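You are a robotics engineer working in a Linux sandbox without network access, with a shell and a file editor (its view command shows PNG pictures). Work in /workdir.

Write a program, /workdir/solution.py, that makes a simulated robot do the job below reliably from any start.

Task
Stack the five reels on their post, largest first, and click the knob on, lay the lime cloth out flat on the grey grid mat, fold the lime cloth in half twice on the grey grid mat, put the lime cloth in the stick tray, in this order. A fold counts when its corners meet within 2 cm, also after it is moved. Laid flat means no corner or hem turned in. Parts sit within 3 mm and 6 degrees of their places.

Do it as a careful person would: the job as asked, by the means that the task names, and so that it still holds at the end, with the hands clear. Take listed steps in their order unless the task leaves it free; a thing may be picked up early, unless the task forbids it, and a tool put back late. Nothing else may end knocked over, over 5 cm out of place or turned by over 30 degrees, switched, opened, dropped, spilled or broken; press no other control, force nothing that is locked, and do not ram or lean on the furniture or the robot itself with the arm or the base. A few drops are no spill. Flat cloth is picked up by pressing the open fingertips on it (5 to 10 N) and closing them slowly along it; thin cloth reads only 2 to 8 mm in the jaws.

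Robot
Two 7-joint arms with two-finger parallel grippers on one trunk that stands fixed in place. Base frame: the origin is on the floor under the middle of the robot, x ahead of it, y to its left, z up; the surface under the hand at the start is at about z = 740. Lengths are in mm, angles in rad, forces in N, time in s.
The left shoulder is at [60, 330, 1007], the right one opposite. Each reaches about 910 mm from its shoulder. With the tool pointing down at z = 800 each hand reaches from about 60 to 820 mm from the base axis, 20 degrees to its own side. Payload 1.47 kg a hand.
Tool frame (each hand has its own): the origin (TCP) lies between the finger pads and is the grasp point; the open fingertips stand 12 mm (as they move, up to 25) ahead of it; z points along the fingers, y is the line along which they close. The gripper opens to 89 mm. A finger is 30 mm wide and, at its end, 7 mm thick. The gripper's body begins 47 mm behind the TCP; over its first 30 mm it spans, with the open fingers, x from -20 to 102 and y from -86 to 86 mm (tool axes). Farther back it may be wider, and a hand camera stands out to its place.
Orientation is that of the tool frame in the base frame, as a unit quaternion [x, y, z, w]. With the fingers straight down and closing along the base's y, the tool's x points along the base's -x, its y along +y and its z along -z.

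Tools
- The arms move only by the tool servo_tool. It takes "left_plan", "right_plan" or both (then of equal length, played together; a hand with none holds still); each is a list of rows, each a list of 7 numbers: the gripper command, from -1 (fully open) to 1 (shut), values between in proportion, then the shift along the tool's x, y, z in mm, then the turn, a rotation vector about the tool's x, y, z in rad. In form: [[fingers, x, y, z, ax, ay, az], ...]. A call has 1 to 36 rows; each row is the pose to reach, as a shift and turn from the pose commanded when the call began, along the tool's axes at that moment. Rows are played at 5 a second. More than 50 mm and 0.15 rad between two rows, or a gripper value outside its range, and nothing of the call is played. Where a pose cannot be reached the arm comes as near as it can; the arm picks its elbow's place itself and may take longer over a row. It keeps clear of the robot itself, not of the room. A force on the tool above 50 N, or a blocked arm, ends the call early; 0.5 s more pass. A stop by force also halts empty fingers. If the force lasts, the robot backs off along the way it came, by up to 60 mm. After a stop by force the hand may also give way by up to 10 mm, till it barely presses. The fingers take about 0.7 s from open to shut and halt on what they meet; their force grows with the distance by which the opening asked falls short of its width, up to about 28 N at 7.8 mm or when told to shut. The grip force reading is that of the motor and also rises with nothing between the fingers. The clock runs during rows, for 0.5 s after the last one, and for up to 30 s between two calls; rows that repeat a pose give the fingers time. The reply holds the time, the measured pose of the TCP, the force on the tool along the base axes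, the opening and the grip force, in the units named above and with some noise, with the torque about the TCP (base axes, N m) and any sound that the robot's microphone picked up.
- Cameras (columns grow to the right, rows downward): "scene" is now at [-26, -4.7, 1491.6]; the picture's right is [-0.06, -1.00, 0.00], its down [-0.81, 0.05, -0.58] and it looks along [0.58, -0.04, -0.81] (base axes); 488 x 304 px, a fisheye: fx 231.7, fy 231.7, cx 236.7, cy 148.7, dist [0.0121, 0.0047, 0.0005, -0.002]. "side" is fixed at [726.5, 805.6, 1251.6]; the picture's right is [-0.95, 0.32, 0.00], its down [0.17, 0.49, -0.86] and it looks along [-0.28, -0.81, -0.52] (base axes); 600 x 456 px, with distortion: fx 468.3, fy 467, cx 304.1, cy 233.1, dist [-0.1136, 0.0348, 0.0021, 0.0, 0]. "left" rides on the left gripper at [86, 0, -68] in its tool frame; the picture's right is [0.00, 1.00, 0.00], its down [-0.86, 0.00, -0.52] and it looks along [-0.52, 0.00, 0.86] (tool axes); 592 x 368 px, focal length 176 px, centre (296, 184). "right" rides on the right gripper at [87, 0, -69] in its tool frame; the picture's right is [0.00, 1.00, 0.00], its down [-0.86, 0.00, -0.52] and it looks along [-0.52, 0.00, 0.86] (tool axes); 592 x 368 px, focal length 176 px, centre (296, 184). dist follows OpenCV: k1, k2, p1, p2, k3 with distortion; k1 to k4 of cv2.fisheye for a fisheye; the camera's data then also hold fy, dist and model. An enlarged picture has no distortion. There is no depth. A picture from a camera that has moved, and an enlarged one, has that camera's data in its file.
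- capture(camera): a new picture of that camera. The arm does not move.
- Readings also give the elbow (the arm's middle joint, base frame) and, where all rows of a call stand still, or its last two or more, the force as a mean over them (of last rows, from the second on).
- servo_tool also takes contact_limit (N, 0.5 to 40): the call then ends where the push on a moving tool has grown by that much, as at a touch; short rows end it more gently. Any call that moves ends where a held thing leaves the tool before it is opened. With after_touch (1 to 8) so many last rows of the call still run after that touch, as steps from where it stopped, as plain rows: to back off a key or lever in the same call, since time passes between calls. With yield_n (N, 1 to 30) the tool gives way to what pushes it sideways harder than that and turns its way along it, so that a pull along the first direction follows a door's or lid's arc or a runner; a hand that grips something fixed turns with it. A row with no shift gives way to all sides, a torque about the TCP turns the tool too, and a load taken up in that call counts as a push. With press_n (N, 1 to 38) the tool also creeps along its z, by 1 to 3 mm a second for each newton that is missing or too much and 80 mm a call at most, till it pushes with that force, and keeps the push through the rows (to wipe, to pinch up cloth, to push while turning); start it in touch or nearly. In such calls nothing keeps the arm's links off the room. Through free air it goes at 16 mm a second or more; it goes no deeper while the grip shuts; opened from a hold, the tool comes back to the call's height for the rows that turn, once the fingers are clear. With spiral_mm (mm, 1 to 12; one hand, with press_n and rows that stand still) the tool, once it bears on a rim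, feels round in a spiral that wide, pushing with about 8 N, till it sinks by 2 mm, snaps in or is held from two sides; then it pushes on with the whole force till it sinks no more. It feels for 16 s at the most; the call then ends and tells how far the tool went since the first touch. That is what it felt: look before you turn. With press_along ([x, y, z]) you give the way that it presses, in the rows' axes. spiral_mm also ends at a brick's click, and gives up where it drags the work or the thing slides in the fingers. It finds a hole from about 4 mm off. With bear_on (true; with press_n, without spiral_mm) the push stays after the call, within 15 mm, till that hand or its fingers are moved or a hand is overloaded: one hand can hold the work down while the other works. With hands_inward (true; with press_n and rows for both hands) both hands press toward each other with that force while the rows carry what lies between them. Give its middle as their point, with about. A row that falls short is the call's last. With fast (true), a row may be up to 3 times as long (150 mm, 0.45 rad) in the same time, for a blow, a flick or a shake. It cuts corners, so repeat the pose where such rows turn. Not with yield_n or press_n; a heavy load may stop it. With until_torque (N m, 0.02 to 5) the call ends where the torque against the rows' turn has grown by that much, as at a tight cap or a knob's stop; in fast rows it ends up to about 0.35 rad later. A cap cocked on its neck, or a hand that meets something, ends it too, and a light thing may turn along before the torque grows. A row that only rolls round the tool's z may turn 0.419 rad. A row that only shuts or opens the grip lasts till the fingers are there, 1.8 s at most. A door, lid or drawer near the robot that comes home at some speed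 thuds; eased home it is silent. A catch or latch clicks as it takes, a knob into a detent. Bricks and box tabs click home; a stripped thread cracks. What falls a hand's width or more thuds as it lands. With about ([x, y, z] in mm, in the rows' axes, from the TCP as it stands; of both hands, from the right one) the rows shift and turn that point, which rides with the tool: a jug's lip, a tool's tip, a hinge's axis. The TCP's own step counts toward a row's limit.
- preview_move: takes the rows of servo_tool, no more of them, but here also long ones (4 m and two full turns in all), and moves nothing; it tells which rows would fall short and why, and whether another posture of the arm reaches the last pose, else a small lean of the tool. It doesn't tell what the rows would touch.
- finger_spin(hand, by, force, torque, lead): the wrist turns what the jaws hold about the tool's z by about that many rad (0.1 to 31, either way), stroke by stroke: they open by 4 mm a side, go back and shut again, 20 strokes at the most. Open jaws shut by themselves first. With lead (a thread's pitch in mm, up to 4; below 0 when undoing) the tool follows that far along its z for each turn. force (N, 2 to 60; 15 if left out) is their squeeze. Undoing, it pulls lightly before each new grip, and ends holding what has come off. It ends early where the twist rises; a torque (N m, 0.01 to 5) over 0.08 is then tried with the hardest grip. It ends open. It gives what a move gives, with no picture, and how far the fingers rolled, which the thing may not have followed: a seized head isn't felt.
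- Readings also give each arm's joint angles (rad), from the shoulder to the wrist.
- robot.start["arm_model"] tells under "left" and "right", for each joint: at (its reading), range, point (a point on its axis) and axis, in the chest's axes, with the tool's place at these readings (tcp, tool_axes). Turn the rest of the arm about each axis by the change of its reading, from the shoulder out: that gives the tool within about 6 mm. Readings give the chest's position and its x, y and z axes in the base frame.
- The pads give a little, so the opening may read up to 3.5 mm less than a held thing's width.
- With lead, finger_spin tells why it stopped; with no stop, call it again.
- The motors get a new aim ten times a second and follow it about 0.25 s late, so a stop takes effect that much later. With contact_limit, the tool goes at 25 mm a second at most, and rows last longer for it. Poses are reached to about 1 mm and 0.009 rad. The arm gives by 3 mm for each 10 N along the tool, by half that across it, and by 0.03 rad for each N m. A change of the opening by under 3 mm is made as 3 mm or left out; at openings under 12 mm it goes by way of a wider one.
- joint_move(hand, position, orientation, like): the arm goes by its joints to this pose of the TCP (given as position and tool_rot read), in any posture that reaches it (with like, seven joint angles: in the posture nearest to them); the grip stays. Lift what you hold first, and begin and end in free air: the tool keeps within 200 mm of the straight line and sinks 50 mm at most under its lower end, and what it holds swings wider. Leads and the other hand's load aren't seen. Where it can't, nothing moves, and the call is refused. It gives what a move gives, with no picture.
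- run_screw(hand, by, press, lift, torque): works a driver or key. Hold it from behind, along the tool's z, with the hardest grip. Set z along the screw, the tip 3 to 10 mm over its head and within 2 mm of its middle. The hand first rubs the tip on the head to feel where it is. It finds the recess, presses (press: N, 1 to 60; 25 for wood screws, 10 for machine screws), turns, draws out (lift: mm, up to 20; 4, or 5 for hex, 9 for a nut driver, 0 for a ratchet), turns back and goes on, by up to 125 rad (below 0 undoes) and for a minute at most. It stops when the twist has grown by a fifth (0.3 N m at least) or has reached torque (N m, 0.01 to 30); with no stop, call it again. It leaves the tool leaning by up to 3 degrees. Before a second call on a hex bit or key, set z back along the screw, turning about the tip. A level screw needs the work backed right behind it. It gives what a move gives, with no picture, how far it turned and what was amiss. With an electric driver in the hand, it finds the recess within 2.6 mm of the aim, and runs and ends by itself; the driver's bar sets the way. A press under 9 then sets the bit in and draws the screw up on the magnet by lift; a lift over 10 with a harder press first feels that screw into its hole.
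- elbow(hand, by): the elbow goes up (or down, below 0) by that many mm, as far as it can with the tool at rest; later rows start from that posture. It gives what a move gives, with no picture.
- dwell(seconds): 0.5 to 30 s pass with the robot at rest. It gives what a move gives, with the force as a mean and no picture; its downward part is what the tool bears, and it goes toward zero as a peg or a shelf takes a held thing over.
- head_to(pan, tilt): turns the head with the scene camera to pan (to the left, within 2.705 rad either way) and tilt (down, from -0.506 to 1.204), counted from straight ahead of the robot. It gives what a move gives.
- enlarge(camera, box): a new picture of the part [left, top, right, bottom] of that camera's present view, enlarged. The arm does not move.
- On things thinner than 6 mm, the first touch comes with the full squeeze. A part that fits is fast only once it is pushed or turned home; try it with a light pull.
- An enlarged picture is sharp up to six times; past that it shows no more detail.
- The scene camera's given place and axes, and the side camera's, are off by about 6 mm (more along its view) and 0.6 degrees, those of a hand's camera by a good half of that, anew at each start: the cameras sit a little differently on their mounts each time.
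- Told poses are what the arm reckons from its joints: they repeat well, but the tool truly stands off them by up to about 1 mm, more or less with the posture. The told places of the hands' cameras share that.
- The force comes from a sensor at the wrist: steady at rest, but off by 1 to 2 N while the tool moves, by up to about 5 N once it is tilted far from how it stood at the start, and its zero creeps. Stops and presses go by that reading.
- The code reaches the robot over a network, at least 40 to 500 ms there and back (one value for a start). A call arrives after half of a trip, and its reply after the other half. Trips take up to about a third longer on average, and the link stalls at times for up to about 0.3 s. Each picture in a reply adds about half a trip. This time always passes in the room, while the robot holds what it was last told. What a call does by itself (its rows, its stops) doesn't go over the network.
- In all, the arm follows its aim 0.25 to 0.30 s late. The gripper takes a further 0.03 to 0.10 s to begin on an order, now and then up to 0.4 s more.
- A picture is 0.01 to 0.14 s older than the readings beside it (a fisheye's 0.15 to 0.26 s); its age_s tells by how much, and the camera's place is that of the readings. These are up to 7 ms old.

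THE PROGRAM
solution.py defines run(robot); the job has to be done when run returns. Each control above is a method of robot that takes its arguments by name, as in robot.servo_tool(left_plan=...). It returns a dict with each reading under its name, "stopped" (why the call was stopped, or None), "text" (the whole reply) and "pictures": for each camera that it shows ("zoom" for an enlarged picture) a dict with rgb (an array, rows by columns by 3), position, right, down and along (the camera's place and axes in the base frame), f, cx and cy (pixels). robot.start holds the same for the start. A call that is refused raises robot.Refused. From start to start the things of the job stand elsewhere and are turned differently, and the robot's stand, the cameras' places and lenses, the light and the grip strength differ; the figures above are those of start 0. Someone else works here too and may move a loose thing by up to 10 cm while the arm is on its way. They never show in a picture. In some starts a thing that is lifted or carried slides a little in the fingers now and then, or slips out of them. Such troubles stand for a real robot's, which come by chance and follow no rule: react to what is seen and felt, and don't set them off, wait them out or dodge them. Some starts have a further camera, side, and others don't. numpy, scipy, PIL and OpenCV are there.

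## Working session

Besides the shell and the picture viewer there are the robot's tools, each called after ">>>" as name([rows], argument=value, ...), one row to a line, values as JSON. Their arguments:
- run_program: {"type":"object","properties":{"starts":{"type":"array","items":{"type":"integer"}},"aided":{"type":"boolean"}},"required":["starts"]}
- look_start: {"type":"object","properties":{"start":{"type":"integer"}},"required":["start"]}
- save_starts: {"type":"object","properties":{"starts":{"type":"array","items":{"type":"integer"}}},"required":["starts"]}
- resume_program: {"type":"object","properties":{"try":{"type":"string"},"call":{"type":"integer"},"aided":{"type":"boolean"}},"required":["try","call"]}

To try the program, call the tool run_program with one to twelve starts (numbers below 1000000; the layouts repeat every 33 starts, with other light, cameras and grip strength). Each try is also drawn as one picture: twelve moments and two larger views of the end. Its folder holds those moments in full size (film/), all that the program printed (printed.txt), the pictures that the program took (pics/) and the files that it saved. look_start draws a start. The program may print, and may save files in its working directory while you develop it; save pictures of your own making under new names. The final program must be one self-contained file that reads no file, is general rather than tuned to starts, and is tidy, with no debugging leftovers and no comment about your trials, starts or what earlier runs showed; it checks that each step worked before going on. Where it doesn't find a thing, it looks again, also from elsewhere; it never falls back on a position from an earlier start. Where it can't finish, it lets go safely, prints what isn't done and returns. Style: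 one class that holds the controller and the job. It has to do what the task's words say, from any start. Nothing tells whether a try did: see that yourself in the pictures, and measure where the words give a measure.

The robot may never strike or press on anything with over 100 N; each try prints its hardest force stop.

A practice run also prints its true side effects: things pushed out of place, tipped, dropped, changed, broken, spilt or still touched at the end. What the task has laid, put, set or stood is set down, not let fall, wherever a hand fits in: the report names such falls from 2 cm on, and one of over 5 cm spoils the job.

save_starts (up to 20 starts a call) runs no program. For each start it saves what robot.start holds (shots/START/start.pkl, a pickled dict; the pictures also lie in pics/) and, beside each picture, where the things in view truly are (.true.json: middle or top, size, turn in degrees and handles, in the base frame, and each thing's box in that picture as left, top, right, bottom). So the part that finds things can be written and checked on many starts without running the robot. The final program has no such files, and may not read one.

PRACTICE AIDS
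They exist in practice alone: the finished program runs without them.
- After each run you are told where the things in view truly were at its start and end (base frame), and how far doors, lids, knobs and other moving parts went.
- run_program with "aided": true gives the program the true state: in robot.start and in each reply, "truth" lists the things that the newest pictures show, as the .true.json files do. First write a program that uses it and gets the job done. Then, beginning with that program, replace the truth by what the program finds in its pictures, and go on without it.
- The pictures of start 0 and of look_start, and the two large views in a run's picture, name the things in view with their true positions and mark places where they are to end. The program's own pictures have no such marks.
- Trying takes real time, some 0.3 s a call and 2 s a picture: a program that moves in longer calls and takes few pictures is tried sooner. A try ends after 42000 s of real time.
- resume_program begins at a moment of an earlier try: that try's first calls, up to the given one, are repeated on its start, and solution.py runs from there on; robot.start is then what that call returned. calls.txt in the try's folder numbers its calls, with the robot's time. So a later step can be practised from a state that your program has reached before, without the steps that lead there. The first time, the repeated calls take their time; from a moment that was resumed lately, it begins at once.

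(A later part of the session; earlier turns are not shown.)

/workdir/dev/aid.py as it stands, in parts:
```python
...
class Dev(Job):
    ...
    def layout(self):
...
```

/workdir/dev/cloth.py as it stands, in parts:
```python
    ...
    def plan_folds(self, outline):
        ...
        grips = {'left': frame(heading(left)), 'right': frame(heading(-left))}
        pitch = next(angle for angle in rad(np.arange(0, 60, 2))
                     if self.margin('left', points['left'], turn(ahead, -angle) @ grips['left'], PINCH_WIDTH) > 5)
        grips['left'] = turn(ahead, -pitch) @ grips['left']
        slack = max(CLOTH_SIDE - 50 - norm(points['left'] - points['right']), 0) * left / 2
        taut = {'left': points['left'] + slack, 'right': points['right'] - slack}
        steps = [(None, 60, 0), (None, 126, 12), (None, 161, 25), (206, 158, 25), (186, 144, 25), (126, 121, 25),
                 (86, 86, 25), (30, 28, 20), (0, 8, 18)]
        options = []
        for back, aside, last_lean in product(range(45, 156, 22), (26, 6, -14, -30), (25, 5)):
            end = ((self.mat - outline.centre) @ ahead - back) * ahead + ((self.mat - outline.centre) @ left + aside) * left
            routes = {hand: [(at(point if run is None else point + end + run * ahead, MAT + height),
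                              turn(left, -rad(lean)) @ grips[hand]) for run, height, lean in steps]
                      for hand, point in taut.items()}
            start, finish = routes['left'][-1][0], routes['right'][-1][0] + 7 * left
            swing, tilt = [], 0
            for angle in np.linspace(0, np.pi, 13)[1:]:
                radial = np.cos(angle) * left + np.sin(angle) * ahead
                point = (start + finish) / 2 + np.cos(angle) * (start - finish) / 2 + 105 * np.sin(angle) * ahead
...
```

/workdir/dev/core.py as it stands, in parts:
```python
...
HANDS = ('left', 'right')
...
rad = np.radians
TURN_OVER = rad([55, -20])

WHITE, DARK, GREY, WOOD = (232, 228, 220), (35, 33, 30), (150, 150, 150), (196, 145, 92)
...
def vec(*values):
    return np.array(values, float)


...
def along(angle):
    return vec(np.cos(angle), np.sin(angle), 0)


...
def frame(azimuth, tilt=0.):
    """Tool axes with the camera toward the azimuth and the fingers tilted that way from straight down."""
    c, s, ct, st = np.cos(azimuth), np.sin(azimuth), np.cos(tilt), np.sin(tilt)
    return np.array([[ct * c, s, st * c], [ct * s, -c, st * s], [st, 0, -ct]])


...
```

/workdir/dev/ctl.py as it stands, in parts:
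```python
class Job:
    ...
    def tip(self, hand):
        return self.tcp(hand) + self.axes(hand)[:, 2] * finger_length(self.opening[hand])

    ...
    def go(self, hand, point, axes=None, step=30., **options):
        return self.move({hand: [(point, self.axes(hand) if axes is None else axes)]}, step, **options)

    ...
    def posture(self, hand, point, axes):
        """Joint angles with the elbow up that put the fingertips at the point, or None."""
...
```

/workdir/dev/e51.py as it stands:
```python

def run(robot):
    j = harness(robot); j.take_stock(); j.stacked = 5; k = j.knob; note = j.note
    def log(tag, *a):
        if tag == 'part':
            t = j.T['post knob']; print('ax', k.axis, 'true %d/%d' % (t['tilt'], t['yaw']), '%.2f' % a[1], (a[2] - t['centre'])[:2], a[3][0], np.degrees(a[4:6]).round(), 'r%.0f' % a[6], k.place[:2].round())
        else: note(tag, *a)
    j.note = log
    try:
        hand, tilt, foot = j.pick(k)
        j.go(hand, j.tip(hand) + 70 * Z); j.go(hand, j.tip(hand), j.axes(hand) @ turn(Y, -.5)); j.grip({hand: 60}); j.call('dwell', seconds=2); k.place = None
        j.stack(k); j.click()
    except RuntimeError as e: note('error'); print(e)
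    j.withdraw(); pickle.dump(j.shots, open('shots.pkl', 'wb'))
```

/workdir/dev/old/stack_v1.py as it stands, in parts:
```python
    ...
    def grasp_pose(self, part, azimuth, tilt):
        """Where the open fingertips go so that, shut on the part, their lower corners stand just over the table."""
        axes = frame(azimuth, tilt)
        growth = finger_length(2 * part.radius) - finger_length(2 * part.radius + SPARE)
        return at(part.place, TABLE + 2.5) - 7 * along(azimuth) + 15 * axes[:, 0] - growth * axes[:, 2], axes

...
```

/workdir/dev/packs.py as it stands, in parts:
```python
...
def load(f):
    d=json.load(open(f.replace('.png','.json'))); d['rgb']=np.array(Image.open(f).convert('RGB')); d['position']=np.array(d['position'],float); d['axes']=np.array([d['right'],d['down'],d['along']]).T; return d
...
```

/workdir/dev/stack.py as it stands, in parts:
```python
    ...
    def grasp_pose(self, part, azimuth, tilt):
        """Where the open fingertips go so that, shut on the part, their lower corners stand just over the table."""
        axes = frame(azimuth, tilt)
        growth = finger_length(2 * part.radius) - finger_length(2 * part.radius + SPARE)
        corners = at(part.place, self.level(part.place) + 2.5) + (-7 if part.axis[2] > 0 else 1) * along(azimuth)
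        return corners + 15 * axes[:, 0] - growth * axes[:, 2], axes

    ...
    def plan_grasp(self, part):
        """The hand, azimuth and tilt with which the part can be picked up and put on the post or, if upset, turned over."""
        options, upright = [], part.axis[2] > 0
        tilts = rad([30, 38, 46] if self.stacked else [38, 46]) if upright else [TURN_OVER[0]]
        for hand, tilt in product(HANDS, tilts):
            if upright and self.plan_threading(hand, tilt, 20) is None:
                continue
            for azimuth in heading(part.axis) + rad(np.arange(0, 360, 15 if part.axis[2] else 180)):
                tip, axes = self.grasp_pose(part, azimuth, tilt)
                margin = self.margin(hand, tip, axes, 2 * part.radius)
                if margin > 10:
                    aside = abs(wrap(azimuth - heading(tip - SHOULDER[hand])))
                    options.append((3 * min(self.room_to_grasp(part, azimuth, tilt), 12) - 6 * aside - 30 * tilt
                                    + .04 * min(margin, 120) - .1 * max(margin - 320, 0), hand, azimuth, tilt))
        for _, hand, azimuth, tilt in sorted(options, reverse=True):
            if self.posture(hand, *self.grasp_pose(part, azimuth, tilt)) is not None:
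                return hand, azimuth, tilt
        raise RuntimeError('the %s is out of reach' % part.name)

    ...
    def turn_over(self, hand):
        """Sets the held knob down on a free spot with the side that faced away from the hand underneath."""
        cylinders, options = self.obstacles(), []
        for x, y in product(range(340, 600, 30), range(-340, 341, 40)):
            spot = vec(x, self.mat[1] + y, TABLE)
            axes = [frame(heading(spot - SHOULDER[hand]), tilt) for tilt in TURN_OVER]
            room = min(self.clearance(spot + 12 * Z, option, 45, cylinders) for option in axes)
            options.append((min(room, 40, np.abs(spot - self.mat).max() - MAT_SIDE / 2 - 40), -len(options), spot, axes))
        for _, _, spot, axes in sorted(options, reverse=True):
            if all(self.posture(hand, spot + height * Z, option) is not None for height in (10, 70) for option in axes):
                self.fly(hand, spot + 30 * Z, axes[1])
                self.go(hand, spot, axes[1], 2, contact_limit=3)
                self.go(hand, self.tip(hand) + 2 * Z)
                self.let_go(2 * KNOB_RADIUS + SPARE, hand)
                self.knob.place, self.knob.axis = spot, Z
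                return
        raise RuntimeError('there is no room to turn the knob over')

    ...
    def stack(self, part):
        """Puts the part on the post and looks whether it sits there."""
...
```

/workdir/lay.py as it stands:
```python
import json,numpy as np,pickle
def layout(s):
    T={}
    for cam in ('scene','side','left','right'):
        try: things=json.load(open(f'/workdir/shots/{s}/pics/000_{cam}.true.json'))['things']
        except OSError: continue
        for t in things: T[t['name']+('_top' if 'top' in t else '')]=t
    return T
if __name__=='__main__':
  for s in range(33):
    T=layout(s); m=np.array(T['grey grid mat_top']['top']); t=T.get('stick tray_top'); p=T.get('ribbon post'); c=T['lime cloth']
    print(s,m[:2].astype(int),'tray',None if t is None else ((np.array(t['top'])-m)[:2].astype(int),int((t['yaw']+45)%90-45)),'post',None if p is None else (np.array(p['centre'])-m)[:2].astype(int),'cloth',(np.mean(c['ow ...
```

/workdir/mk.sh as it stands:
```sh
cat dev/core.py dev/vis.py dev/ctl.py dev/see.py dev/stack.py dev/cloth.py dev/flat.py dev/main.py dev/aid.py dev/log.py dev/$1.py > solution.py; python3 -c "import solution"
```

>>> run_program(starts=[114,118,121,124,130], aided=true)

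```text
start 114: the program ran to its end; ended at 173 s after 105 calls; force stops 0; side effects: none; picture: runs/087_start114/film.png
truly, at the start (base frame, mm): ribbon post middle [496.0, 49.0, 794.0], turned -134.0 degrees; purple satin reel middle [361.0, -336.0, 748.0], turned -99.0 degrees; orange satin reel middle [366.0, 72.0, 748.0], turned -93.0 degrees; red satin reel middle [578.0, -579.0, 748.0], turned -5.0 degrees; teal satin reel middle [358.0, -22.0, 748.0], turned 148.0 degrees; pink satin reel middle [446.0, -433.0, 748.0], turned 108.0 degrees; post knob middle [631.0, -436.0, 750.0], turned 136.0 degrees; lime cloth middle [601.0, -228.0, 742.0], its own corners [[391.0, -159.0, 741.0], [528.0, -428.0, 741.0], [801.0, -295.0, 743.0], [663.0, -26.0, 745.0]], 100% lying open; grey grid mat top [635.0, -205.0, 742.0], turned 90.0 degrees; stick tray top [732.0, 137.0, 744.0], turned -91.0 degrees; stick tray middle [732.0, 137.0, 752.0], turned -91.0 degrees; yellow painting t-shirt middle [590.0, -820.0, 765.0], its own corners (two of the hem, then the upper outer ends) [[579.0, -842.0, 741.0], [574.0, -819.0, 793.0], [539.0, -903.0, 741.0], [550.0, -724.0, 741.0]], the middle of its top edge [716.0, -881.0, 747.0], 21% lying open; red tape gun middle [466.0, 444.0, 769.0], turned 10.0 degrees
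truly, at the end (base frame, mm): ribbon post middle [496.0, 49.0, 794.0], turned -134.0 degrees; purple satin reel middle [361.0, -336.0, 748.0], turned -99.0 degrees; orange satin reel middle [366.0, 72.0, 748.0], turned -93.0 degrees; red satin reel middle [578.0, -579.0, 748.0], turned -5.0 degrees; teal satin reel middle [358.0, -22.0, 748.0], turned 148.0 degrees; pink satin reel middle [446.0, -433.0, 748.0], turned 108.0 degrees; post knob middle [496.0, 49.0, 847.0], turned -167.0 degrees; lime cloth middle [601.0, -228.0, 742.0], its own corners [[391.0, -159.0, 741.0], [528.0, -428.0, 741.0], [801.0, -295.0, 743.0], [663.0, -26.0, 745.0]], 100% lying open; grey grid mat top [635.0, -205.0, 742.0], turned 90.0 degrees; stick tray top [732.0, 137.0, 744.0], turned -91.0 degrees; brown shipping carton back bottom flap middle [408.0, 670.0, 752.0], turned to 0.0 degrees (shut 90.0, open 0.0); brown shipping carton right bottom flap middle [412.0, 635.0, 745.0], turned to -0.0 degrees (shut 90.0, open 0.0); brown shipping carton back wall middle [502.0, 670.0, 752.0], turned to 178.0 degrees (shut 90.0, open 0.0); brown shipping carton front bottom flap middle [408.0, 840.0, 742.0], turned to 0.0 degrees (shut 90.0, open 0.0); red tape gun middle [466.0, 444.0, 769.0], turned 10.0 degrees; brown shipping carton left bottom flap middle [412.0, 875.0, 749.0], turned to 0.0 degrees (shut 90.0, open 0.0)
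truly, parts that move: brown shipping carton back bottom flap turns from 90 (shut) to 0 (open) degrees: 0 at the start, 0 to 0 on the way, 0 at the end; brown shipping carton right bottom flap turns from 90 (shut) to 0 (open) degrees: -0 at the start, -0 to -0 on the way, -0 at the end; brown shipping carton back wall turns from 90 (shut) to 0 (open) degrees: 178 at the start, 178 to 178 on the way, 178 at the end; brown shipping carton front bottom flap turns from 90 (shut) to 0 (open) degrees: 0 at the start, 0 to 0 on the way, 0 at the end; brown shipping carton left bottom flap turns from 90 (shut) to 0 (open) degrees: 0 at the start, 0 to 0 on the way, 0 at the end; brown shipping carton right wall turns from 90 (shut) to 0 (open) degrees: 2 at the start, 2 to 2 on the way, 2 at the end
ax [0. 0. 1.] true 0/136 0.55 [-0.8  0. ] r [345.  30.] r85 [ 630. -437.]
ax [0. 0. 1.] true 3/128 0.63 [-1.5 -1.2] r [345.  30.] r59 [ 549. -430.]
p14 None 858.0 f1; p27 snap 857.3 f-0;

start 118: the program ran to its end; ended at 116 s after 78 calls; force stops 0; side effects: none; picture: runs/087_start118/film.png
truly, at the start (base frame, mm): ribbon post middle [381.0, -161.0, 794.0], turned -79.0 degrees; purple satin reel middle [400.0, -346.0, 748.0], turned -32.0 degrees; orange satin reel middle [400.0, 155.0, 748.0], turned 39.0 degrees; red satin reel middle [386.0, -506.0, 748.0], turned -175.0 degrees; teal satin reel middle [487.0, 138.0, 748.0], turned -142.0 degrees; pink satin reel middle [623.0, -517.0, 748.0], turned 162.0 degrees; post knob middle [659.0, -446.0, 750.0], turned -150.0 degrees; lime cloth middle [635.0, -229.0, 742.0], its own corners [[490.0, -60.0, 743.0], [468.0, -362.0, 743.0], [771.0, -390.0, 743.0], [793.0, -89.0, 745.0]],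 100% lying open; grey grid mat top [635.0, -205.0, 742.0], turned 90.0 degrees; stick tray top [733.0, 136.0, 744.0], turned -94.0 degrees; stick tray middle [733.0, 136.0, 752.0], turned -94.0 degrees
truly, at the end (base frame, mm): ribbon post middle [381.0, -161.0, 794.0], turned -79.0 degrees; purple satin reel middle [400.0, -346.0, 748.0], turned -32.0 degrees; orange satin reel middle [400.0, 155.0, 748.0], turned 39.0 degrees; red satin reel middle [386.0, -506.0, 748.0], turned -175.0 degrees; teal satin reel middle [487.0, 138.0, 748.0], turned -142.0 degrees; pink satin reel middle [623.0, -517.0, 748.0], turned 162.0 degrees; post knob middle [525.0, -408.0, 751.0], turned -89.0 degrees; lime cloth middle [635.0, -229.0, 742.0], its own corners [[490.0, -60.0, 743.0], [468.0, -362.0, 743.0], [771.0, -390.0, 743.0], [793.0, -89.0, 745.0]], 100% lying open; grey grid mat top [635.0, -205.0, 742.0], turned 90.0 degrees; stick tray top [733.0, 136.0, 744.0], turned -94.0 degrees; brown shipping carton back bottom flap middle [408.0, 670.0, 752.0], turned to 0.0 degrees (shut 90.0, open 0.0); brown shipping carton right bottom flap middle [412.0, 635.0, 745.0], turned to -0.0 degrees (shut 90.0, open 0.0); brown shipping carton back wall middle [502.0, 670.0, 752.0], turned to 178.0 degrees (shut 90.0, open 0.0); brown shipping carton front bottom flap middle [408.0, 840.0, 742.0], turned to 0.0 degrees (shut 90.0, open 0.0); red tape gun middle [466.0, 444.0, 769.0], turned 10.0 degrees; brown shipping carton left bottom flap middle [412.0, 875.0, 749.0], turned to 0.0 degrees (shut 90.0, open 0.0)
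truly, parts that move: brown shipping carton back bottom flap turns from 90 (shut) to 0 (open) degrees: 0 at the start, 0 to 0 on the way, 0 at the end; brown shipping carton right bottom flap turns from 90 (shut) to 0 (open) degrees: -0 at the start, -0 to -0 on the way, -0 at the end; brown shipping carton back wall turns from 90 (shut) to 0 (open) degrees: 178 at the start, 178 to 178 on the way, 178 at the end; brown shipping carton front bottom flap turns from 90 (shut) to 0 (open) degrees: 0 at the start, 0 to 0 on the way, 0 at the end; brown shipping carton left bottom flap turns from 90 (shut) to 0 (open) degrees: 0 at the start, 0 to 0 on the way, 0 at the end; brown shipping carton right wall turns from 90 (shut) to 0 (open) degrees: 2 at the start, 2 to 2 on the way, 2 at the end
ax [0. 0. 1.] true 0/-150 0.55 [-2.  0.] r [345.  30.] r26 [ 657. -444.]
ax [1. 0. 0.] true 90/-89 0.52 [-2.2  0.2] r [345.  30.] r67 [ 523. -409.]
ERR [('stack', 925), ('pick', 805), ('plan_grasp', 776)]
the knob is out of reach

start 121: the program ran to its end; ended at 202 s after 124 calls; force stops 0; side effects: none; picture: runs/087_start121/film.png
truly, at the start (base frame, mm): ribbon post middle [395.0, -245.0, 794.0], turned 93.0 degrees; purple satin reel middle [550.0, -498.0, 748.0], turned -56.0 degrees; orange satin reel middle [385.0, -111.0, 748.0], turned -160.0 degrees; red satin reel middle [405.0, -333.0, 748.0], turned -122.0 degrees; teal satin reel middle [381.0, 47.0, 748.0], turned -11.0 degrees; pink satin reel middle [481.0, -330.0, 748.0], turned -99.0 degrees; post knob middle [720.0, -520.0, 750.0], turned 20.0 degrees; lime cloth middle [691.0, -236.0, 742.0], its own corners [[540.0, -74.0, 743.0], [530.0, -376.0, 743.0], [833.0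, -391.0, 743.0], [843.0, -89.0, 745.0]], 100% lying open; grey grid mat top [685.0, -255.0, 742.0], turned 90.0 degrees; stick tray top [773.0, 78.0, 744.0], turned -95.0 degrees
truly, at the end (base frame, mm): ribbon post middle [394.0, -245.0, 794.0], turned 92.0 degrees; purple satin reel middle [550.0, -498.0, 748.0], turned -56.0 degrees; orange satin reel middle [385.0, -111.0, 748.0], turned -160.0 degrees; red satin reel middle [405.0, -333.0, 748.0], turned -122.0 degrees; teal satin reel middle [381.0, 47.0, 748.0], turned -11.0 degrees; pink satin reel middle [481.0, -330.0, 748.0], turned -99.0 degrees; post knob middle [394.0, -245.0, 847.0], turned -109.0 degrees; lime cloth middle [691.0, -236.0, 742.0], its own corners [[540.0, -74.0, 743.0], [530.0, -376.0, 743.0], [833.0, -391.0, 743.0], [843.0, -89.0, 745.0]], 100% lying open; grey grid mat top [685.0, -255.0, 742.0], turned 90.0 degrees; stick tray top [773.0, 78.0, 744.0], turned -95.0 degrees; brown shipping carton back bottom flap middle [458.0, 620.0, 752.0], turned to 0.0 degrees (shut 90.0, open 0.0); brown shipping carton right bottom flap middle [462.0, 585.0, 745.0], turned to -0.0 degrees (shut 90.0, open 0.0); brown shipping carton front bottom flap middle [458.0, 790.0, 742.0], turned to 0.0 degrees (shut 90.0, open 0.0); brown shipping carton left bottom flap middle [462.0, 825.0, 749.0], turned to 0.0 degrees (shut 90.0, open 0.0)
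truly, parts that move: brown shipping carton back bottom flap turns from 90 (shut) to 0 (open) degrees: 0 at the start, 0 to 0 on the way, 0 at the end; brown shipping carton right bottom flap turns from 90 (shut) to 0 (open) degrees: -0 at the start, -0 to -0 on the way, -0 at the end; brown shipping carton front bottom flap turns from 90 (shut) to 0 (open) degrees: 0 at the start, 0 to 0 on the way, 0 at the end; brown shipping carton left bottom flap turns from 90 (shut) to 0 (open) degrees: 0 at the start, 0 to 0 on the way, 0 at the end
ax [0. 0. 1.] true 0/20 0.57 [ 0.  -0.2] r [345.  30.] r76 [ 719. -521.]
ax [0.2 1.  0. ] true 90/166 0.55 [ 0.  -1.2] r [345.  30.] r65 [ 680. -488.]
ax [0.2 1.  0. ] true 90/166 0.60 [ 0.5 -1.5] r [258.  55.] r73 [ 681. -488.]
ax [0. 0. 1.] true 0/-100 0.55 [-0.5 -1.8] r [45. 30.] r180 [ 339. -596.]
p14 snap 857.0 f0;

start 124: the program ran to its end; ended at 202 s after 147 calls; force stops 0; side effects: none; picture: runs/087_start124/film.png
truly, at the start (base frame, mm): ribbon post middle [421.0, 17.0, 794.0], turned 49.0 degrees; purple satin reel middle [843.0, -373.0, 748.0], turned 139.0 degrees; orange satin reel middle [486.0, 150.0, 748.0], turned -52.0 degrees; red satin reel middle [452.0, -397.0, 748.0], turned 21.0 degrees; teal satin reel middle [374.0, 204.0, 748.0], turned -35.0 degrees; pink satin reel middle [459.0, -284.0, 748.0], turned 67.0 degrees; post knob middle [685.0, -377.0, 750.0], turned 138.0 degrees; lime cloth middle [698.0, -117.0, 742.0], its own corners [[499.0, -19.0, 743.0], [597.0, -305.0, 742.0], [886.0, -213.0, 743.0], [789.0, 73.0, 745.0]], 100% lying open; grey grid mat top [685.0, -105.0, 742.0], turned 90.0 degrees; stick tray top [731.0, 225.0, 744.0], turned -93.0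 degrees; yellow painting t-shirt middle [640.0, -719.0, 765.0], its own corners (two of the hem, then the upper outer ends) [[630.0, -742.0, 741.0], [624.0, -719.0, 793.0], [590.0, -803.0, 741.0], [600.0, -623.0, 741.0]], the middle of its top edge [767.0, -780.0, 747.0], 21% lying open
truly, at the end (base frame, mm): ribbon post middle [421.0, 17.0, 794.0], turned 49.0 degrees; purple satin reel middle [843.0, -373.0, 748.0], turned 139.0 degrees; orange satin reel middle [486.0, 150.0, 748.0], turned -52.0 degrees; red satin reel middle [452.0, -397.0, 748.0], turned 21.0 degrees; teal satin reel middle [374.0, 204.0, 748.0], turned -35.0 degrees; pink satin reel middle [459.0, -284.0, 748.0], turned 67.0 degrees; post knob middle [401.0, -127.0, 751.0], turned 117.0 degrees; lime cloth middle [698.0, -117.0, 742.0], its own corners [[499.0, -19.0, 743.0], [597.0, -305.0, 742.0], [886.0, -213.0, 743.0], [789.0, 73.0, 745.0]], 100% lying open; grey grid mat top [685.0, -105.0, 742.0], turned 90.0 degrees; stick tray top [731.0, 225.0, 744.0], turned -93.0 degrees; brown shipping carton right bottom flap middle [462.0, 735.0, 745.0], turned to -0.0 degrees (shut 90.0, open 0.0); brown shipping carton back bottom flap middle [458.0, 770.0, 752.0], turned to 0.0 degrees (shut 90.0, open 0.0)
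truly, parts that move: brown shipping carton right bottom flap turns from 90 (shut) to 0 (open) degrees: -0 at the start, -0 to -0 on the way, -0 at the end; brown shipping carton back bottom flap turns from 90 (shut) to 0 (open) degrees: 0 at the start, 0 to 0 on the way, 0 at the end
ax [0. 0. 1.] true 0/138 0.55 [-1.   0.2] r [ 0. 30.] r119 [ 686. -376.]
ax [-0. -0. -1.] true 180/94 0.52 [-1.2 -0.5] r [ 0. 30.] r72 [ 596. -377.]
ax [-0. -0. -1.] true 180/94 0.53 [ 2.  -1.5] r [ 0. 55.] r24 [ 592. -376.]
REFUSED right [ 400. -124.  918.]
REFUSED right [ 349. -155.  933.]
REFUSED right [ 289. -191.  950.]
REFUSED right [ 229. -228.  968.]
ax [0.9 0.5 0. ] true 90/117 0.59 [-0.8  0. ] l [315.  30.] r31 [ 401. -128.]
REFUSED left [ 408. -123.  918.]
  SHORT servo_tool left hand out of reach, approached as far as the arm can: row 2 (row 2: the arm would meet the other
ax [-0.6  0.8  0. ] true 90/117 0.42 [-4.   4.8] l [30. 55.] r69 [ 398. -123.]
ax [0.9 0.5 0. ] true 90/117 0.55 [0. 0.] l [306.  55.] r14 [ 402. -131.]
REFUSED left [ 409. -123.  918.]
  SHORT servo_tool left hand out of reach, approached as far as the arm can: row 2 (row 2: the arm would meet the other
ax [-0.6  0.8  0. ] true 90/117 0.46 [-3.   2.8] l [30. 55.] r69 [ 399. -124.]
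ax [0.9 0.5 0. ] true 90/117 0.56 [0. 0.] l [306.  55.] r15 [ 400. -130.]
REFUSED left [ 409. -123.  918.]
  SHORT servo_tool left hand out of reach, approached as far as the arm can: row 2 (row 2: the arm would meet the other
ax [-0.6  0.8  0. ] true 90/117 0.48 [-2.2  1.8] l [30. 55.] r69 [ 399. -125.]
ax [0.9 0.5 0. ] true 90/117 0.57 [0.2 0. ] l [306.  55.] r15 [ 401. -130.]
REFUSED left [ 409. -123.  918.]
  SHORT servo_tool left hand out of reach, approached as far as the arm can: row 2 (row 2: the arm would meet the other
ax [-0.6  0.8  0. ] true 90/117 0.48 [-2.5  1.8] l [30. 55.] r69 [ 399. -125.]
ERR [('stack', 925), ('pick', 836)]
the knob could not be grasped

start 130: the program ran to its end; ended at 217 s after 140 calls; force stops 0; side effects: none; picture: runs/087_start130/film.png
truly, at the start (base frame, mm): ribbon post middle [545.0, 182.0, 794.0], turned 145.0 degrees; purple satin reel middle [739.0, -493.0, 748.0], turned 63.0 degrees; orange satin reel middle [403.0, 109.0, 748.0], turned -113.0 degrees; red satin reel middle [575.0, -569.0, 748.0], turned -120.0 degrees; teal satin reel middle [537.0, 75.0, 748.0], turned -162.0 degrees; pink satin reel middle [432.0, -204.0, 748.0], turned -16.0 degrees; post knob middle [442.0, -432.0, 750.0], turned 39.0 degrees; lime cloth middle [716.0, -242.0, 742.0], its own corners [[541.0, -105.0, 743.0], [579.0, -405.0, 741.0], [881.0, -373.0, 743.0], [843.0, -73.0, 745.0]], 100% lying open; grey grid mat top [685.0, -205.0, 742.0], turned 90.0 degrees; stick tray top [775.0, 133.0, 744.0], turned -86.0 degrees; stick tray middle [775.0, 133.0, 752.0], turned -86.0 degrees; red tape gun middle [516.0, 444.0, 769.0], turned 10.0 degrees; shipping label middle [752.0, 425.0, 815.0],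 turned -90.0 degrees
truly, at the end (base frame, mm): ribbon post middle [545.0, 182.0, 794.0], turned 144.0 degrees; purple satin reel middle [739.0, -493.0, 748.0], turned 63.0 degrees; orange satin reel middle [403.0, 109.0, 748.0], turned -113.0 degrees; red satin reel middle [575.0, -569.0, 748.0], turned -120.0 degrees; teal satin reel middle [537.0, 75.0, 748.0], turned -162.0 degrees; pink satin reel middle [432.0, -204.0, 748.0], turned -16.0 degrees; post knob middle [545.0, 182.0, 847.0], turned 4.0 degrees; lime cloth middle [716.0, -242.0, 742.0], its own corners [[541.0, -105.0, 743.0], [579.0, -405.0, 741.0], [881.0, -373.0, 743.0], [843.0, -73.0, 745.0]], 100% lying open; grey grid mat top [685.0, -205.0, 742.0], turned 90.0 degrees; stick tray top [775.0, 133.0, 744.0], turned -86.0 degrees; brown shipping carton back bottom flap middle [458.0, 670.0, 752.0], turned to 0.0 degrees (shut 90.0, open 0.0); brown shipping carton right bottom flap middle [462.0, 635.0, 745.0], turned to -0.0 degrees (shut 90.0, open 0.0)
truly, parts that move: brown shipping carton back bottom flap turns from 90 (shut) to 0 (open) degrees: 0 at the start, 0 to 0 on the way, 0 at the end; brown shipping carton right bottom flap turns from 90 (shut) to 0 (open) degrees: -0 at the start, -0 to -0 on the way, -0 at the end
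ax [0. 0. 1.] true 0/39 0.70 [0.5 1. ] l [300.  38.] r126 [ 440. -432.]
  SHORT servo_tool left hand out of reach, approached as far as the arm can: row 2 (row 2: the arm is stretched; short 
ax [-0.9  0.4  0. ] true 91/67 0.65 [-0.8  1. ] l [300.  30.] r92 [ 484. -374.]
ax [-0.9  0.4  0. ] true 91/67 0.59 [ 1.  -0.2] l [336.  55.] r90 [ 482. -373.]
ax [0. 0. 1.] true 0/-35 0.61 [-1.2  2.2] l [300.  30.] r55 [ 338. -147.]
ax [0. 0. 1.] true 0/-42 0.61 [-0.5  2. ] l [285.  30.] r110 [ 275. -194.]
p14 None 858.2 f2; p27 snap 857.7 f0;
```

```bash
cd /workdir; cat dev/offline.py | head -20; python3 - <<'E'
import pickle,sys,numpy as np
sys.path.insert(0,'/workdir'); import solution as S
from types import SimpleNamespace
st=pickle.load(open('shots/0/start.pkl','rb')); j=S.Job(SimpleNamespace(start=st)); j.opening['right']=40
print(np.round(st['arm_model']['right']['range'],2).tolist())
for t in (55,46,40,-20,-28,-35):
    out=[]
    for r in (300,350,400,450,500,550,600,700):
        q=j.posture('right',S.vec(60+r,-330,755),S.frame(0.15,S.rad(t))); out.append('%d:%s'%(r,'-' if q is None else '%.1f/%.1f/%.2f'%(q[3],q[4],q[5])))
    print(t,*out)
E
```

```text
import sys; sys.path.insert(0,'/workdir')
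import pickle, numpy as np, solution as S
from lay import layout
class R: pass
def job(s):
    r=R(); r.start=pickle.load(open(f'/workdir/shots/{s}/start.pkl','rb')); j=S.Job(r); T=layout(s)
    j.mat=S.vec(*T['grey grid mat_top']['top']); t=T.get('stick tray_top'); j.tray=(S.vec(*t['top']),S.rad((t['yaw']+45)%90-45)); j.post=S.vec(*T['ribbon post']['centre']); j.stacked=5
    return j,T
class Square:
    def __init__(s,c): s.centre=c
    def corners(s,a): return s.centre+151*np.array([[-1,1,0],[-1,-1,0],[1,-1,0],[1,1,0]])
    def rim(s,p,o): return p
if __name__=='__main__':
  for s in range(33):
    j,T=job(s); print(s,end=' '); j.plan_folds(Square(j.mat+[-15,18,0]))
[[-3.05, 3.05], [-2.02, 2.06], [-3.05, 3.05], [-0.05, 3.16], [-3.05, 3.05], [-1.66, 3.11], [-3.05, 3.05]]
55 300:- 350:- 400:- 450:- 500:- 550:- 600:2.1/2.8/0.48 700:1.7/2.7/0.29
46 300:- 350:- 400:- 450:- 500:2.4/2.8/0.36 550:2.2/2.8/0.29 600:2.0/2.7/0.22 700:1.6/2.2/0.08
40 300:- 350:- 400:2.9/-0.3/-0.85 450:2.8/-0.3/-0.74 500:2.3/2.7/0.20 550:2.1/2.6/0.14 600:1.9/2.4/0.08 700:1.7/1.6/0.04
-20 300:2.5/-0.1/0.87 350:2.3/-0.1/0.92 400:2.1/-0.1/0.99 450:1.9/-0.0/1.07 500:1.7/-0.0/1.17 550:1.4/-0.0/1.29 600:1.0/-0.0/1.47 700:-
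-28 300:2.4/-0.1/1.03 350:2.2/-0.1/1.10 400:2.0/-0.1/1.18 450:1.7/-0.1/1.27 500:1.5/-0.1/1.39 550:1.1/-0.1/1.55 600:- 700:-
-35 300:2.3/-0.1/1.17 350:2.0/-0.1/1.25 400:1.8/-0.1/1.34 450:1.6/-0.1/1.45 500:1.2/-0.1/1.59 550:- 600:- 700:-
```

```bash
cd /workdir && python3 - <<'E'
s=open('dev/stack.py').read()
s=s.replace(" + (-7 if part.axis[2] > 0 else 1) * along(azimuth)"," - 7 * along(azimuth)")
s=s.replace('''        options, upright = [], part.axis[2] > 0
        tilts = rad([30, 38, 46] if self.stacked else [38, 46]) if upright else [TURN_OVER[0]]
        for hand, tilt in product(HANDS, tilts):
            if upright and self.plan''','''        options = []
        for hand, tilt in product(HANDS, rad([30, 38, 46] if self.stacked and part.axis[2] >= 0 else [38, 46])):
            if part.axis[2] > 0 and self.plan''')
s=s.replace("for tilt in TURN_OVER]","for tilt in rad([30, -28])]")
s=s.replace('''                self.go(hand, self.tip(hand) + 2 * Z)
''','')
open('dev/stack.py','w').write(s)
c=open('dev/core.py').read().replace("TURN_OVER = rad([55, -20])\n",""); open('dev/core.py','w').write(c)
e=open('dev/e51.py').read().replace("        j.go(hand, j.tip(hand) + 70 * Z); j.go","        if j.layout() % 2: j.loose.remove(k); j.turn_over(hand); j.loose.append(k)\n        else: j.go(hand, j.tip(hand) + 70 * Z); j.go"); open('dev/e51.py','w').write(e)
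E
sh mk.sh e51
```

```text
(no output)
```

>>> run_program(starts=[118,124,125,137], aided=true)

```text
start 118: the program ran to its end; ended at 213 s after 138 calls; force stops 0; side effects: none; picture: runs/088_start118/film.png
truly, at the start (base frame, mm): ribbon post middle [381.0, -161.0, 794.0], turned -79.0 degrees; purple satin reel middle [400.0, -346.0, 748.0], turned -32.0 degrees; orange satin reel middle [400.0, 155.0, 748.0], turned 39.0 degrees; red satin reel middle [386.0, -506.0, 748.0], turned -175.0 degrees; teal satin reel middle [487.0, 138.0, 748.0], turned -142.0 degrees; pink satin reel middle [623.0, -517.0, 748.0], turned 162.0 degrees; post knob middle [659.0, -446.0, 750.0], turned -150.0 degrees; lime cloth middle [635.0, -229.0, 742.0], its own corners [[490.0, -60.0, 743.0], [468.0, -362.0, 743.0], [771.0, -390.0, 743.0], [793.0, -89.0, 745.0]], 100% lying open; grey grid mat top [635.0, -205.0, 742.0], turned 90.0 degrees; stick tray top [733.0, 136.0, 744.0], turned -94.0 degrees; stick tray middle [733.0, 136.0, 752.0], turned -94.0 degrees
truly, at the end (base frame, mm): ribbon post middle [381.0, -161.0, 794.0], turned -79.0 degrees; purple satin reel middle [400.0, -346.0, 748.0], turned -32.0 degrees; orange satin reel middle [400.0, 155.0, 748.0], turned 39.0 degrees; red satin reel middle [386.0, -506.0, 748.0], turned -175.0 degrees; teal satin reel middle [487.0, 138.0, 748.0], turned -142.0 degrees; pink satin reel middle [623.0, -517.0, 748.0], turned 162.0 degrees; post knob middle [381.0, -161.0, 847.0], turned -64.0 degrees; lime cloth middle [635.0, -229.0, 742.0], its own corners [[490.0, -60.0, 743.0], [468.0, -362.0, 743.0], [771.0, -390.0, 743.0], [793.0, -89.0, 745.0]], 100% lying open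; grey grid mat top [635.0, -205.0, 742.0], turned 90.0 degrees; stick tray top [733.0, 136.0, 744.0], turned -94.0 degrees; brown shipping carton back bottom flap middle [408.0, 670.0, 752.0], turned to 0.0 degrees (shut 90.0, open 0.0); brown shipping carton right bottom flap middle [412.0, 635.0, 745.0], turned to -0.0 degrees (shut 90.0, open 0.0); brown shipping carton back wall middle [502.0, 670.0, 752.0], turned to 178.0 degrees (shut 90.0, open 0.0); brown shipping carton front bottom flap middle [408.0, 840.0, 742.0], turned to 0.0 degrees (shut 90.0, open 0.0); red tape gun middle [466.0, 444.0, 769.0], turned 10.0 degrees; brown shipping carton left bottom flap middle [412.0, 875.0, 749.0], turned to 0.0 degrees (shut 90.0, open 0.0)
truly, parts that move: brown shipping carton back bottom flap turns from 90 (shut) to 0 (open) degrees: 0 at the start, 0 to 0 on the way, 0 at the end; brown shipping carton right bottom flap turns from 90 (shut) to 0 (open) degrees: -0 at the start, -0 to -0 on the way, -0 at the end; brown shipping carton back wall turns from 90 (shut) to 0 (open) degrees: 178 at the start, 178 to 178 on the way, 178 at the end; brown shipping carton front bottom flap turns from 90 (shut) to 0 (open) degrees: 0 at the start, 0 to 0 on the way, 0 at the end; brown shipping carton left bottom flap turns from 90 (shut) to 0 (open) degrees: 0 at the start, 0 to 0 on the way, 0 at the end; brown shipping carton right wall turns from 90 (shut) to 0 (open) degrees: 2 at the start, 2 to 2 on the way, 2 at the end
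ax [0. 0. 1.] true 0/-150 0.56 [-1.8 -0.8] r [345.  30.] r26 [ 656. -445.]
ax [-0. -0. -1.] true 180/-89 0.57 [0.  0.8] r [330.  30.] r63 [ 509. -559.]
ax [-0. -0. -1.] true 180/-89 0.58 [-1.2  0.8] r [-30.  38.] r52 [ 509. -556.]
ax [-0.9  0.4  0. ] true 90/-117 0.56 [-1.2  0.2] r [330.  30.] r63 [ 492. -549.]
ax [-0.9  0.4  0. ] true 90/-117 0.56 [-1.  -0.2] r [336.  30.] r63 [ 493. -550.]
ax [0. 0. 1.] true 0/-139 0.56 [-0.8  1.2] r [330.  30.] r63 [ 498. -550.]
p14 None 857.9 f1; p27 snap 856.8 f0;

start 124: the program ran to its end; ended at 251 s after 160 calls; force stops 0; side effects: none; picture: runs/088_start124/film.png
truly, at the start (base frame, mm): ribbon post middle [421.0, 17.0, 794.0], turned 49.0 degrees; purple satin reel middle [843.0, -373.0, 748.0], turned 139.0 degrees; orange satin reel middle [486.0, 150.0, 748.0], turned -52.0 degrees; red satin reel middle [452.0, -397.0, 748.0], turned 21.0 degrees; teal satin reel middle [374.0, 204.0, 748.0], turned -35.0 degrees; pink satin reel middle [459.0, -284.0, 748.0], turned 67.0 degrees; post knob middle [685.0, -377.0, 750.0], turned 138.0 degrees; lime cloth middle [698.0, -117.0, 742.0], its own corners [[499.0, -19.0, 743.0], [597.0, -305.0, 742.0], [886.0, -213.0, 743.0], [789.0, 73.0, 745.0]], 100% lying open; grey grid mat top [685.0, -105.0, 742.0], turned 90.0 degrees; stick tray top [731.0, 225.0, 744.0], turned -93.0 degrees; yellow painting t-shirt middle [640.0, -719.0, 765.0], its own corners (two of the hem, then the upper outer ends) [[630.0, -742.0, 741.0], [624.0, -719.0, 793.0], [590.0, -803.0, 741.0], [600.0, -623.0, 741.0]], the middle of its top edge [767.0, -780.0, 747.0], 21% lying open
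truly, at the end (base frame, mm): ribbon post middle [421.0, 16.0, 794.0], turned 49.0 degrees; purple satin reel middle [843.0, -373.0, 748.0], turned 139.0 degrees; orange satin reel middle [486.0, 150.0, 748.0], turned -52.0 degrees; red satin reel middle [452.0, -397.0, 748.0], turned 21.0 degrees; teal satin reel middle [374.0, 204.0, 748.0], turned -35.0 degrees; pink satin reel middle [459.0, -284.0, 748.0], turned 67.0 degrees; post knob middle [421.0, 16.0, 847.0], turned 119.0 degrees; lime cloth middle [698.0, -117.0, 742.0], its own corners [[499.0, -19.0, 743.0], [597.0, -305.0, 742.0], [886.0, -213.0, 743.0], [789.0, 73.0, 745.0]], 100% lying open; grey grid mat top [685.0, -105.0, 742.0], turned 90.0 degrees; stick tray top [731.0, 225.0, 744.0], turned -93.0 degrees; brown shipping carton right bottom flap middle [462.0, 735.0, 745.0], turned to -0.0 degrees (shut 90.0, open 0.0); brown shipping carton back bottom flap middle [458.0, 770.0, 752.0], turned to 0.0 degrees (shut 90.0, open 0.0)
truly, parts that move: brown shipping carton right bottom flap turns from 90 (shut) to 0 (open) degrees: -0 at the start, -0 to -0 on the way, -0 at the end; brown shipping carton back bottom flap turns from 90 (shut) to 0 (open) degrees: 0 at the start, 0 to 0 on the way, 0 at the end
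ax [0. 0. 1.] true 0/138 0.54 [-0.5  1. ] r [ 0. 30.] r119 [ 686. -375.]
ax [1.  0.3 0. ] true 90/107 0.58 [-2.  -0.2] l [300.  30.] r80 [ 400. -206.]
ax [1.  0.3 0. ] true 90/107 0.55 [-2.8 -1.2] l [18. 30.] r51 [ 400. -206.]
  SHORT servo_tool left hand out of reach, approached as far as the arm can: row 4 (row 4: the arm is stretched; short 
ax [-0. -0. -1.] true 180/-38 0.58 [-0.2 -0.5] l [300.  30.] r87 [ 343. -170.]
ax [-0. -0. -1.] true 180/-38 0.62 [-0.2 -0.8] l [-60.  38.] r84 [ 341. -172.]
  SHORT servo_tool left hand out of reach, approached as far as the arm can: row 4 (row 4: the arm is stretched; short 
ax [-0.5  0.9  0. ] true 90/30 0.60 [0. 1.] l [300.  30.] r87 [ 341. -170.]
ax [-0.5  0.9  0. ] true 90/30 0.62 [-0.2  1.2] l [300.  30.] r89 [ 341. -170.]
  SHORT servo_tool left hand out of reach, approached as far as the arm can: row 4 (row 4: the arm is stretched; short 
ax [0. 0. 1.] true 0/97 0.60 [-0.2  0.5] l [300.  30.] r87 [ 341. -173.]
p14 None 858.4 f0; p27 snap 857.3 f1;

start 125: the program ran to its end; ended at 287 s after 182 calls; force stops 0; side effects: none; picture: runs/088_start125/film.png
truly, at the start (base frame, mm): ribbon post middle [398.0, -158.0, 794.0], turned 105.0 degrees; purple satin reel middle [882.0, -304.0, 748.0], turned 32.0 degrees; orange satin reel middle [383.0, 9.0, 748.0], turned -22.0 degrees; red satin reel middle [321.0, -265.0, 748.0], turned 156.0 degrees; teal satin reel middle [494.0, 87.0, 748.0], turned -157.0 degrees; pink satin reel middle [550.0, -495.0, 748.0], turned 30.0 degrees; post knob middle [729.0, -546.0, 750.0], turned 110.0 degrees; lime cloth middle [655.0, -234.0, 742.0], its own corners [[454.0, -142.0, 743.0], [560.0, -425.0, 741.0], [846.0, -324.0, 741.0], [740.0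, -41.0, 745.0]], 100% lying open; grey grid mat top [635.0, -205.0, 742.0], turned 90.0 degrees; stick tray top [676.0, 125.0, 744.0], turned -92.0 degrees; stick tray middle [676.0, 125.0, 752.0], turned -92.0 degrees
truly, at the end (base frame, mm): ribbon post middle [398.0, -158.0, 794.0], turned 105.0 degrees; purple satin reel middle [882.0, -304.0, 748.0], turned 32.0 degrees; orange satin reel middle [383.0, 9.0, 748.0], turned -22.0 degrees; red satin reel middle [321.0, -265.0, 748.0], turned 156.0 degrees; teal satin reel middle [494.0, 87.0, 748.0], turned -157.0 degrees; pink satin reel middle [550.0, -495.0, 748.0], turned 30.0 degrees; post knob middle [398.0, -158.0, 847.0], turned 70.0 degrees; lime cloth middle [655.0, -234.0, 742.0], its own corners [[454.0, -142.0, 743.0], [560.0, -425.0, 741.0], [846.0, -324.0, 741.0], [740.0, -41.0, 745.0]], 100% lying open; grey grid mat top [635.0, -205.0, 742.0], turned 90.0 degrees; stick tray top [676.0, 125.0, 744.0], turned -92.0 degrees; brown shipping carton back bottom flap middle [408.0, 670.0, 752.0], turned to 0.0 degrees (shut 90.0, open 0.0); brown shipping carton right bottom flap middle [412.0, 635.0, 745.0], turned to -0.0 degrees (shut 90.0, open 0.0); brown shipping carton back wall middle [502.0, 670.0, 752.0], turned to 178.0 degrees (shut 90.0, open 0.0); red tape gun middle [466.0, 444.0, 769.0], turned 10.0 degrees; brown shipping carton left bottom flap middle [412.0, 875.0, 749.0], turned to 0.0 degrees (shut 90.0, open 0.0)
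truly, parts that move: brown shipping carton back bottom flap turns from 90 (shut) to 0 (open) degrees: 0 at the start, 0 to 0 on the way, 0 at the end; brown shipping carton right bottom flap turns from 90 (shut) to 0 (open) degrees: -0 at the start, -0 to -0 on the way, -0 at the end; brown shipping carton back wall turns from 90 (shut) to 0 (open) degrees: 178 at the start, 178 to 178 on the way, 178 at the end; brown shipping carton front bottom flap turns from 90 (shut) to 0 (open) degrees: 0 at the start, 0 to 0 on the way, 0 at the end; brown shipping carton left bottom flap turns from 90 (shut) to 0 (open) degrees: 0 at the start, 0 to 0 on the way, 0 at the end; brown shipping carton right wall turns from 90 (shut) to 0 (open) degrees: 2 at the start, 2 to 2 on the way, 2 at the end
ax [0. 0. 1.] true 0/110 0.55 [-3.5  0.5] r [345.  30.] r96 [ 726. -544.]
ax [0.1 1.  0. ] true 90/-4 0.52 [-3.   0.8] r [345.  30.] r57 [ 638. -500.]
ax [0.1 1.  0. ] true 90/-4 0.60 [-2.   2.5] r [264.  30.] r29 [ 639. -503.]
ax [-0. -0. -1.] true 180/-144 0.54 [-2.5 -2.2] r [60. 30.] r60 [340. 139.]
ax [-0. -0. -1.] true 180/-144 0.49 [-1.8 -0.8] r [60. 38.] r56 [342. 144.]
ax [0.5 0.9 0. ] true 90/149 0.62 [-2.5 -1.5] r [60. 30.] r60 [339. 139.]
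ax [0.5 0.9 0. ] true 90/149 0.61 [-2.8 -1.5] r [60. 30.] r62 [338. 138.]
ax [0. 0. 1.] true 0/81 0.59 [-3.  -1.8] r [60. 30.] r60 [341. 139.]
ax [0. 0. 1.] true 0/82 0.60 [-2.8 -1.5] r [60. 30.] r51 [392. 118.]
p14 None 858.0 f2; p27 snap 857.1 f2;

start 137: the program ran to its end; ended at 235 s after 148 calls; force stops 0; side effects: none; picture: runs/088_start137/film.png
truly, at the start (base frame, mm): ribbon post middle [408.0, 219.0, 794.0], turned 77.0 degrees; purple satin reel middle [378.0, -79.0, 748.0], turned 126.0 degrees; orange satin reel middle [379.0, 120.0, 748.0], turned 167.0 degrees; red satin reel middle [580.0, -288.0, 748.0], turned 105.0 degrees; teal satin reel middle [470.0, 330.0, 748.0], turned 160.0 degrees; pink satin reel middle [663.0, -311.0, 748.0], turned -3.0 degrees; post knob middle [464.0, -327.0, 750.0], turned -172.0 degrees; lime cloth middle [646.0, -68.0, 742.0], its own corners [[439.0, 11.0, 743.0], [563.0, -264.0, 741.0], [842.0, -146.0, 742.0], [719.0, 130.0, 745.0]], 100% lying open; grey grid mat top [635.0, -55.0, 742.0], turned 90.0 degrees; stick tray top [662.0, 279.0, 744.0], turned -95.0 degrees; yellow painting t-shirt middle [590.0, -669.0, 765.0], its own corners (two of the hem, then the upper outer ends) [[580.0, -692.0, 741.0], [574.0, -669.0, 793.0], [540.0, -753.0, 741.0], [550.0, -573.0, 741.0]], the middle of its top edge [717.0, -730.0, 747.0], 21% lying open; stick tray middle [662.0, 279.0, 752.0], turned -95.0 degrees
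truly, at the end (base frame, mm): ribbon post middle [409.0, 219.0, 794.0], turned 77.0 degrees; purple satin reel middle [378.0, -79.0, 748.0], turned 126.0 degrees; orange satin reel middle [379.0, 120.0, 748.0], turned 167.0 degrees; red satin reel middle [580.0, -288.0, 748.0], turned 105.0 degrees; teal satin reel middle [470.0, 330.0, 748.0], turned 160.0 degrees; pink satin reel middle [663.0, -311.0, 748.0], turned -3.0 degrees; post knob middle [409.0, 219.0, 847.0], turned -135.0 degrees; lime cloth middle [646.0, -68.0, 742.0], its own corners [[439.0, 11.0, 743.0], [563.0, -264.0, 741.0], [842.0, -146.0, 742.0], [719.0, 130.0, 745.0]], 100% lying open; grey grid mat top [635.0, -55.0, 742.0], turned 90.0 degrees; stick tray top [662.0, 279.0, 744.0], turned -95.0 degrees; brown shipping carton right bottom flap middle [412.0, 785.0, 745.0], turned to -0.0 degrees (shut 90.0, open 0.0); red tape gun middle [466.0, 594.0, 769.0], turned 10.0 degrees; brown shipping carton back bottom flap middle [408.0, 820.0, 752.0], turned to 0.0 degrees (shut 90.0, open 0.0)
truly, parts that move: brown shipping carton right bottom flap turns from 90 (shut) to 0 (open) degrees: -0 at the start, -0 to -0 on the way, -0 at the end; brown shipping carton back bottom flap turns from 90 (shut) to 0 (open) degrees: 0 at the start, 0 to 0 on the way, 0 at the end
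ax [0. 0. 1.] true 0/-172 0.59 [-1.   2.2] l [300.  30.] r69 [ 462. -327.]
ax [-0. -0. -1.] true 180/-113 0.56 [-1.8 -0.5] r [345.  30.] r28 [357. -13.]
ax [-0. -0. -1.] true 180/-113 0.62 [-0.2  1.2] l [-105.   38.] r17 [357. -12.]
ax [-0.7  0.7  0. ] true 90/-134 0.61 [-1.  0.] r [45. 30.] r23 [372.   6.]
ax [-0.7  0.7  0. ] true 90/-134 0.63 [-2.  1.] l [318.  30.] r27 [370.   6.]
ax [0. 0. 1.] true 0/148 0.59 [-2.5  1.5] l [315.  30.] r16 [317. -56.]
p14 None 858.2 f2; p27 snap 857.2 f1;
```

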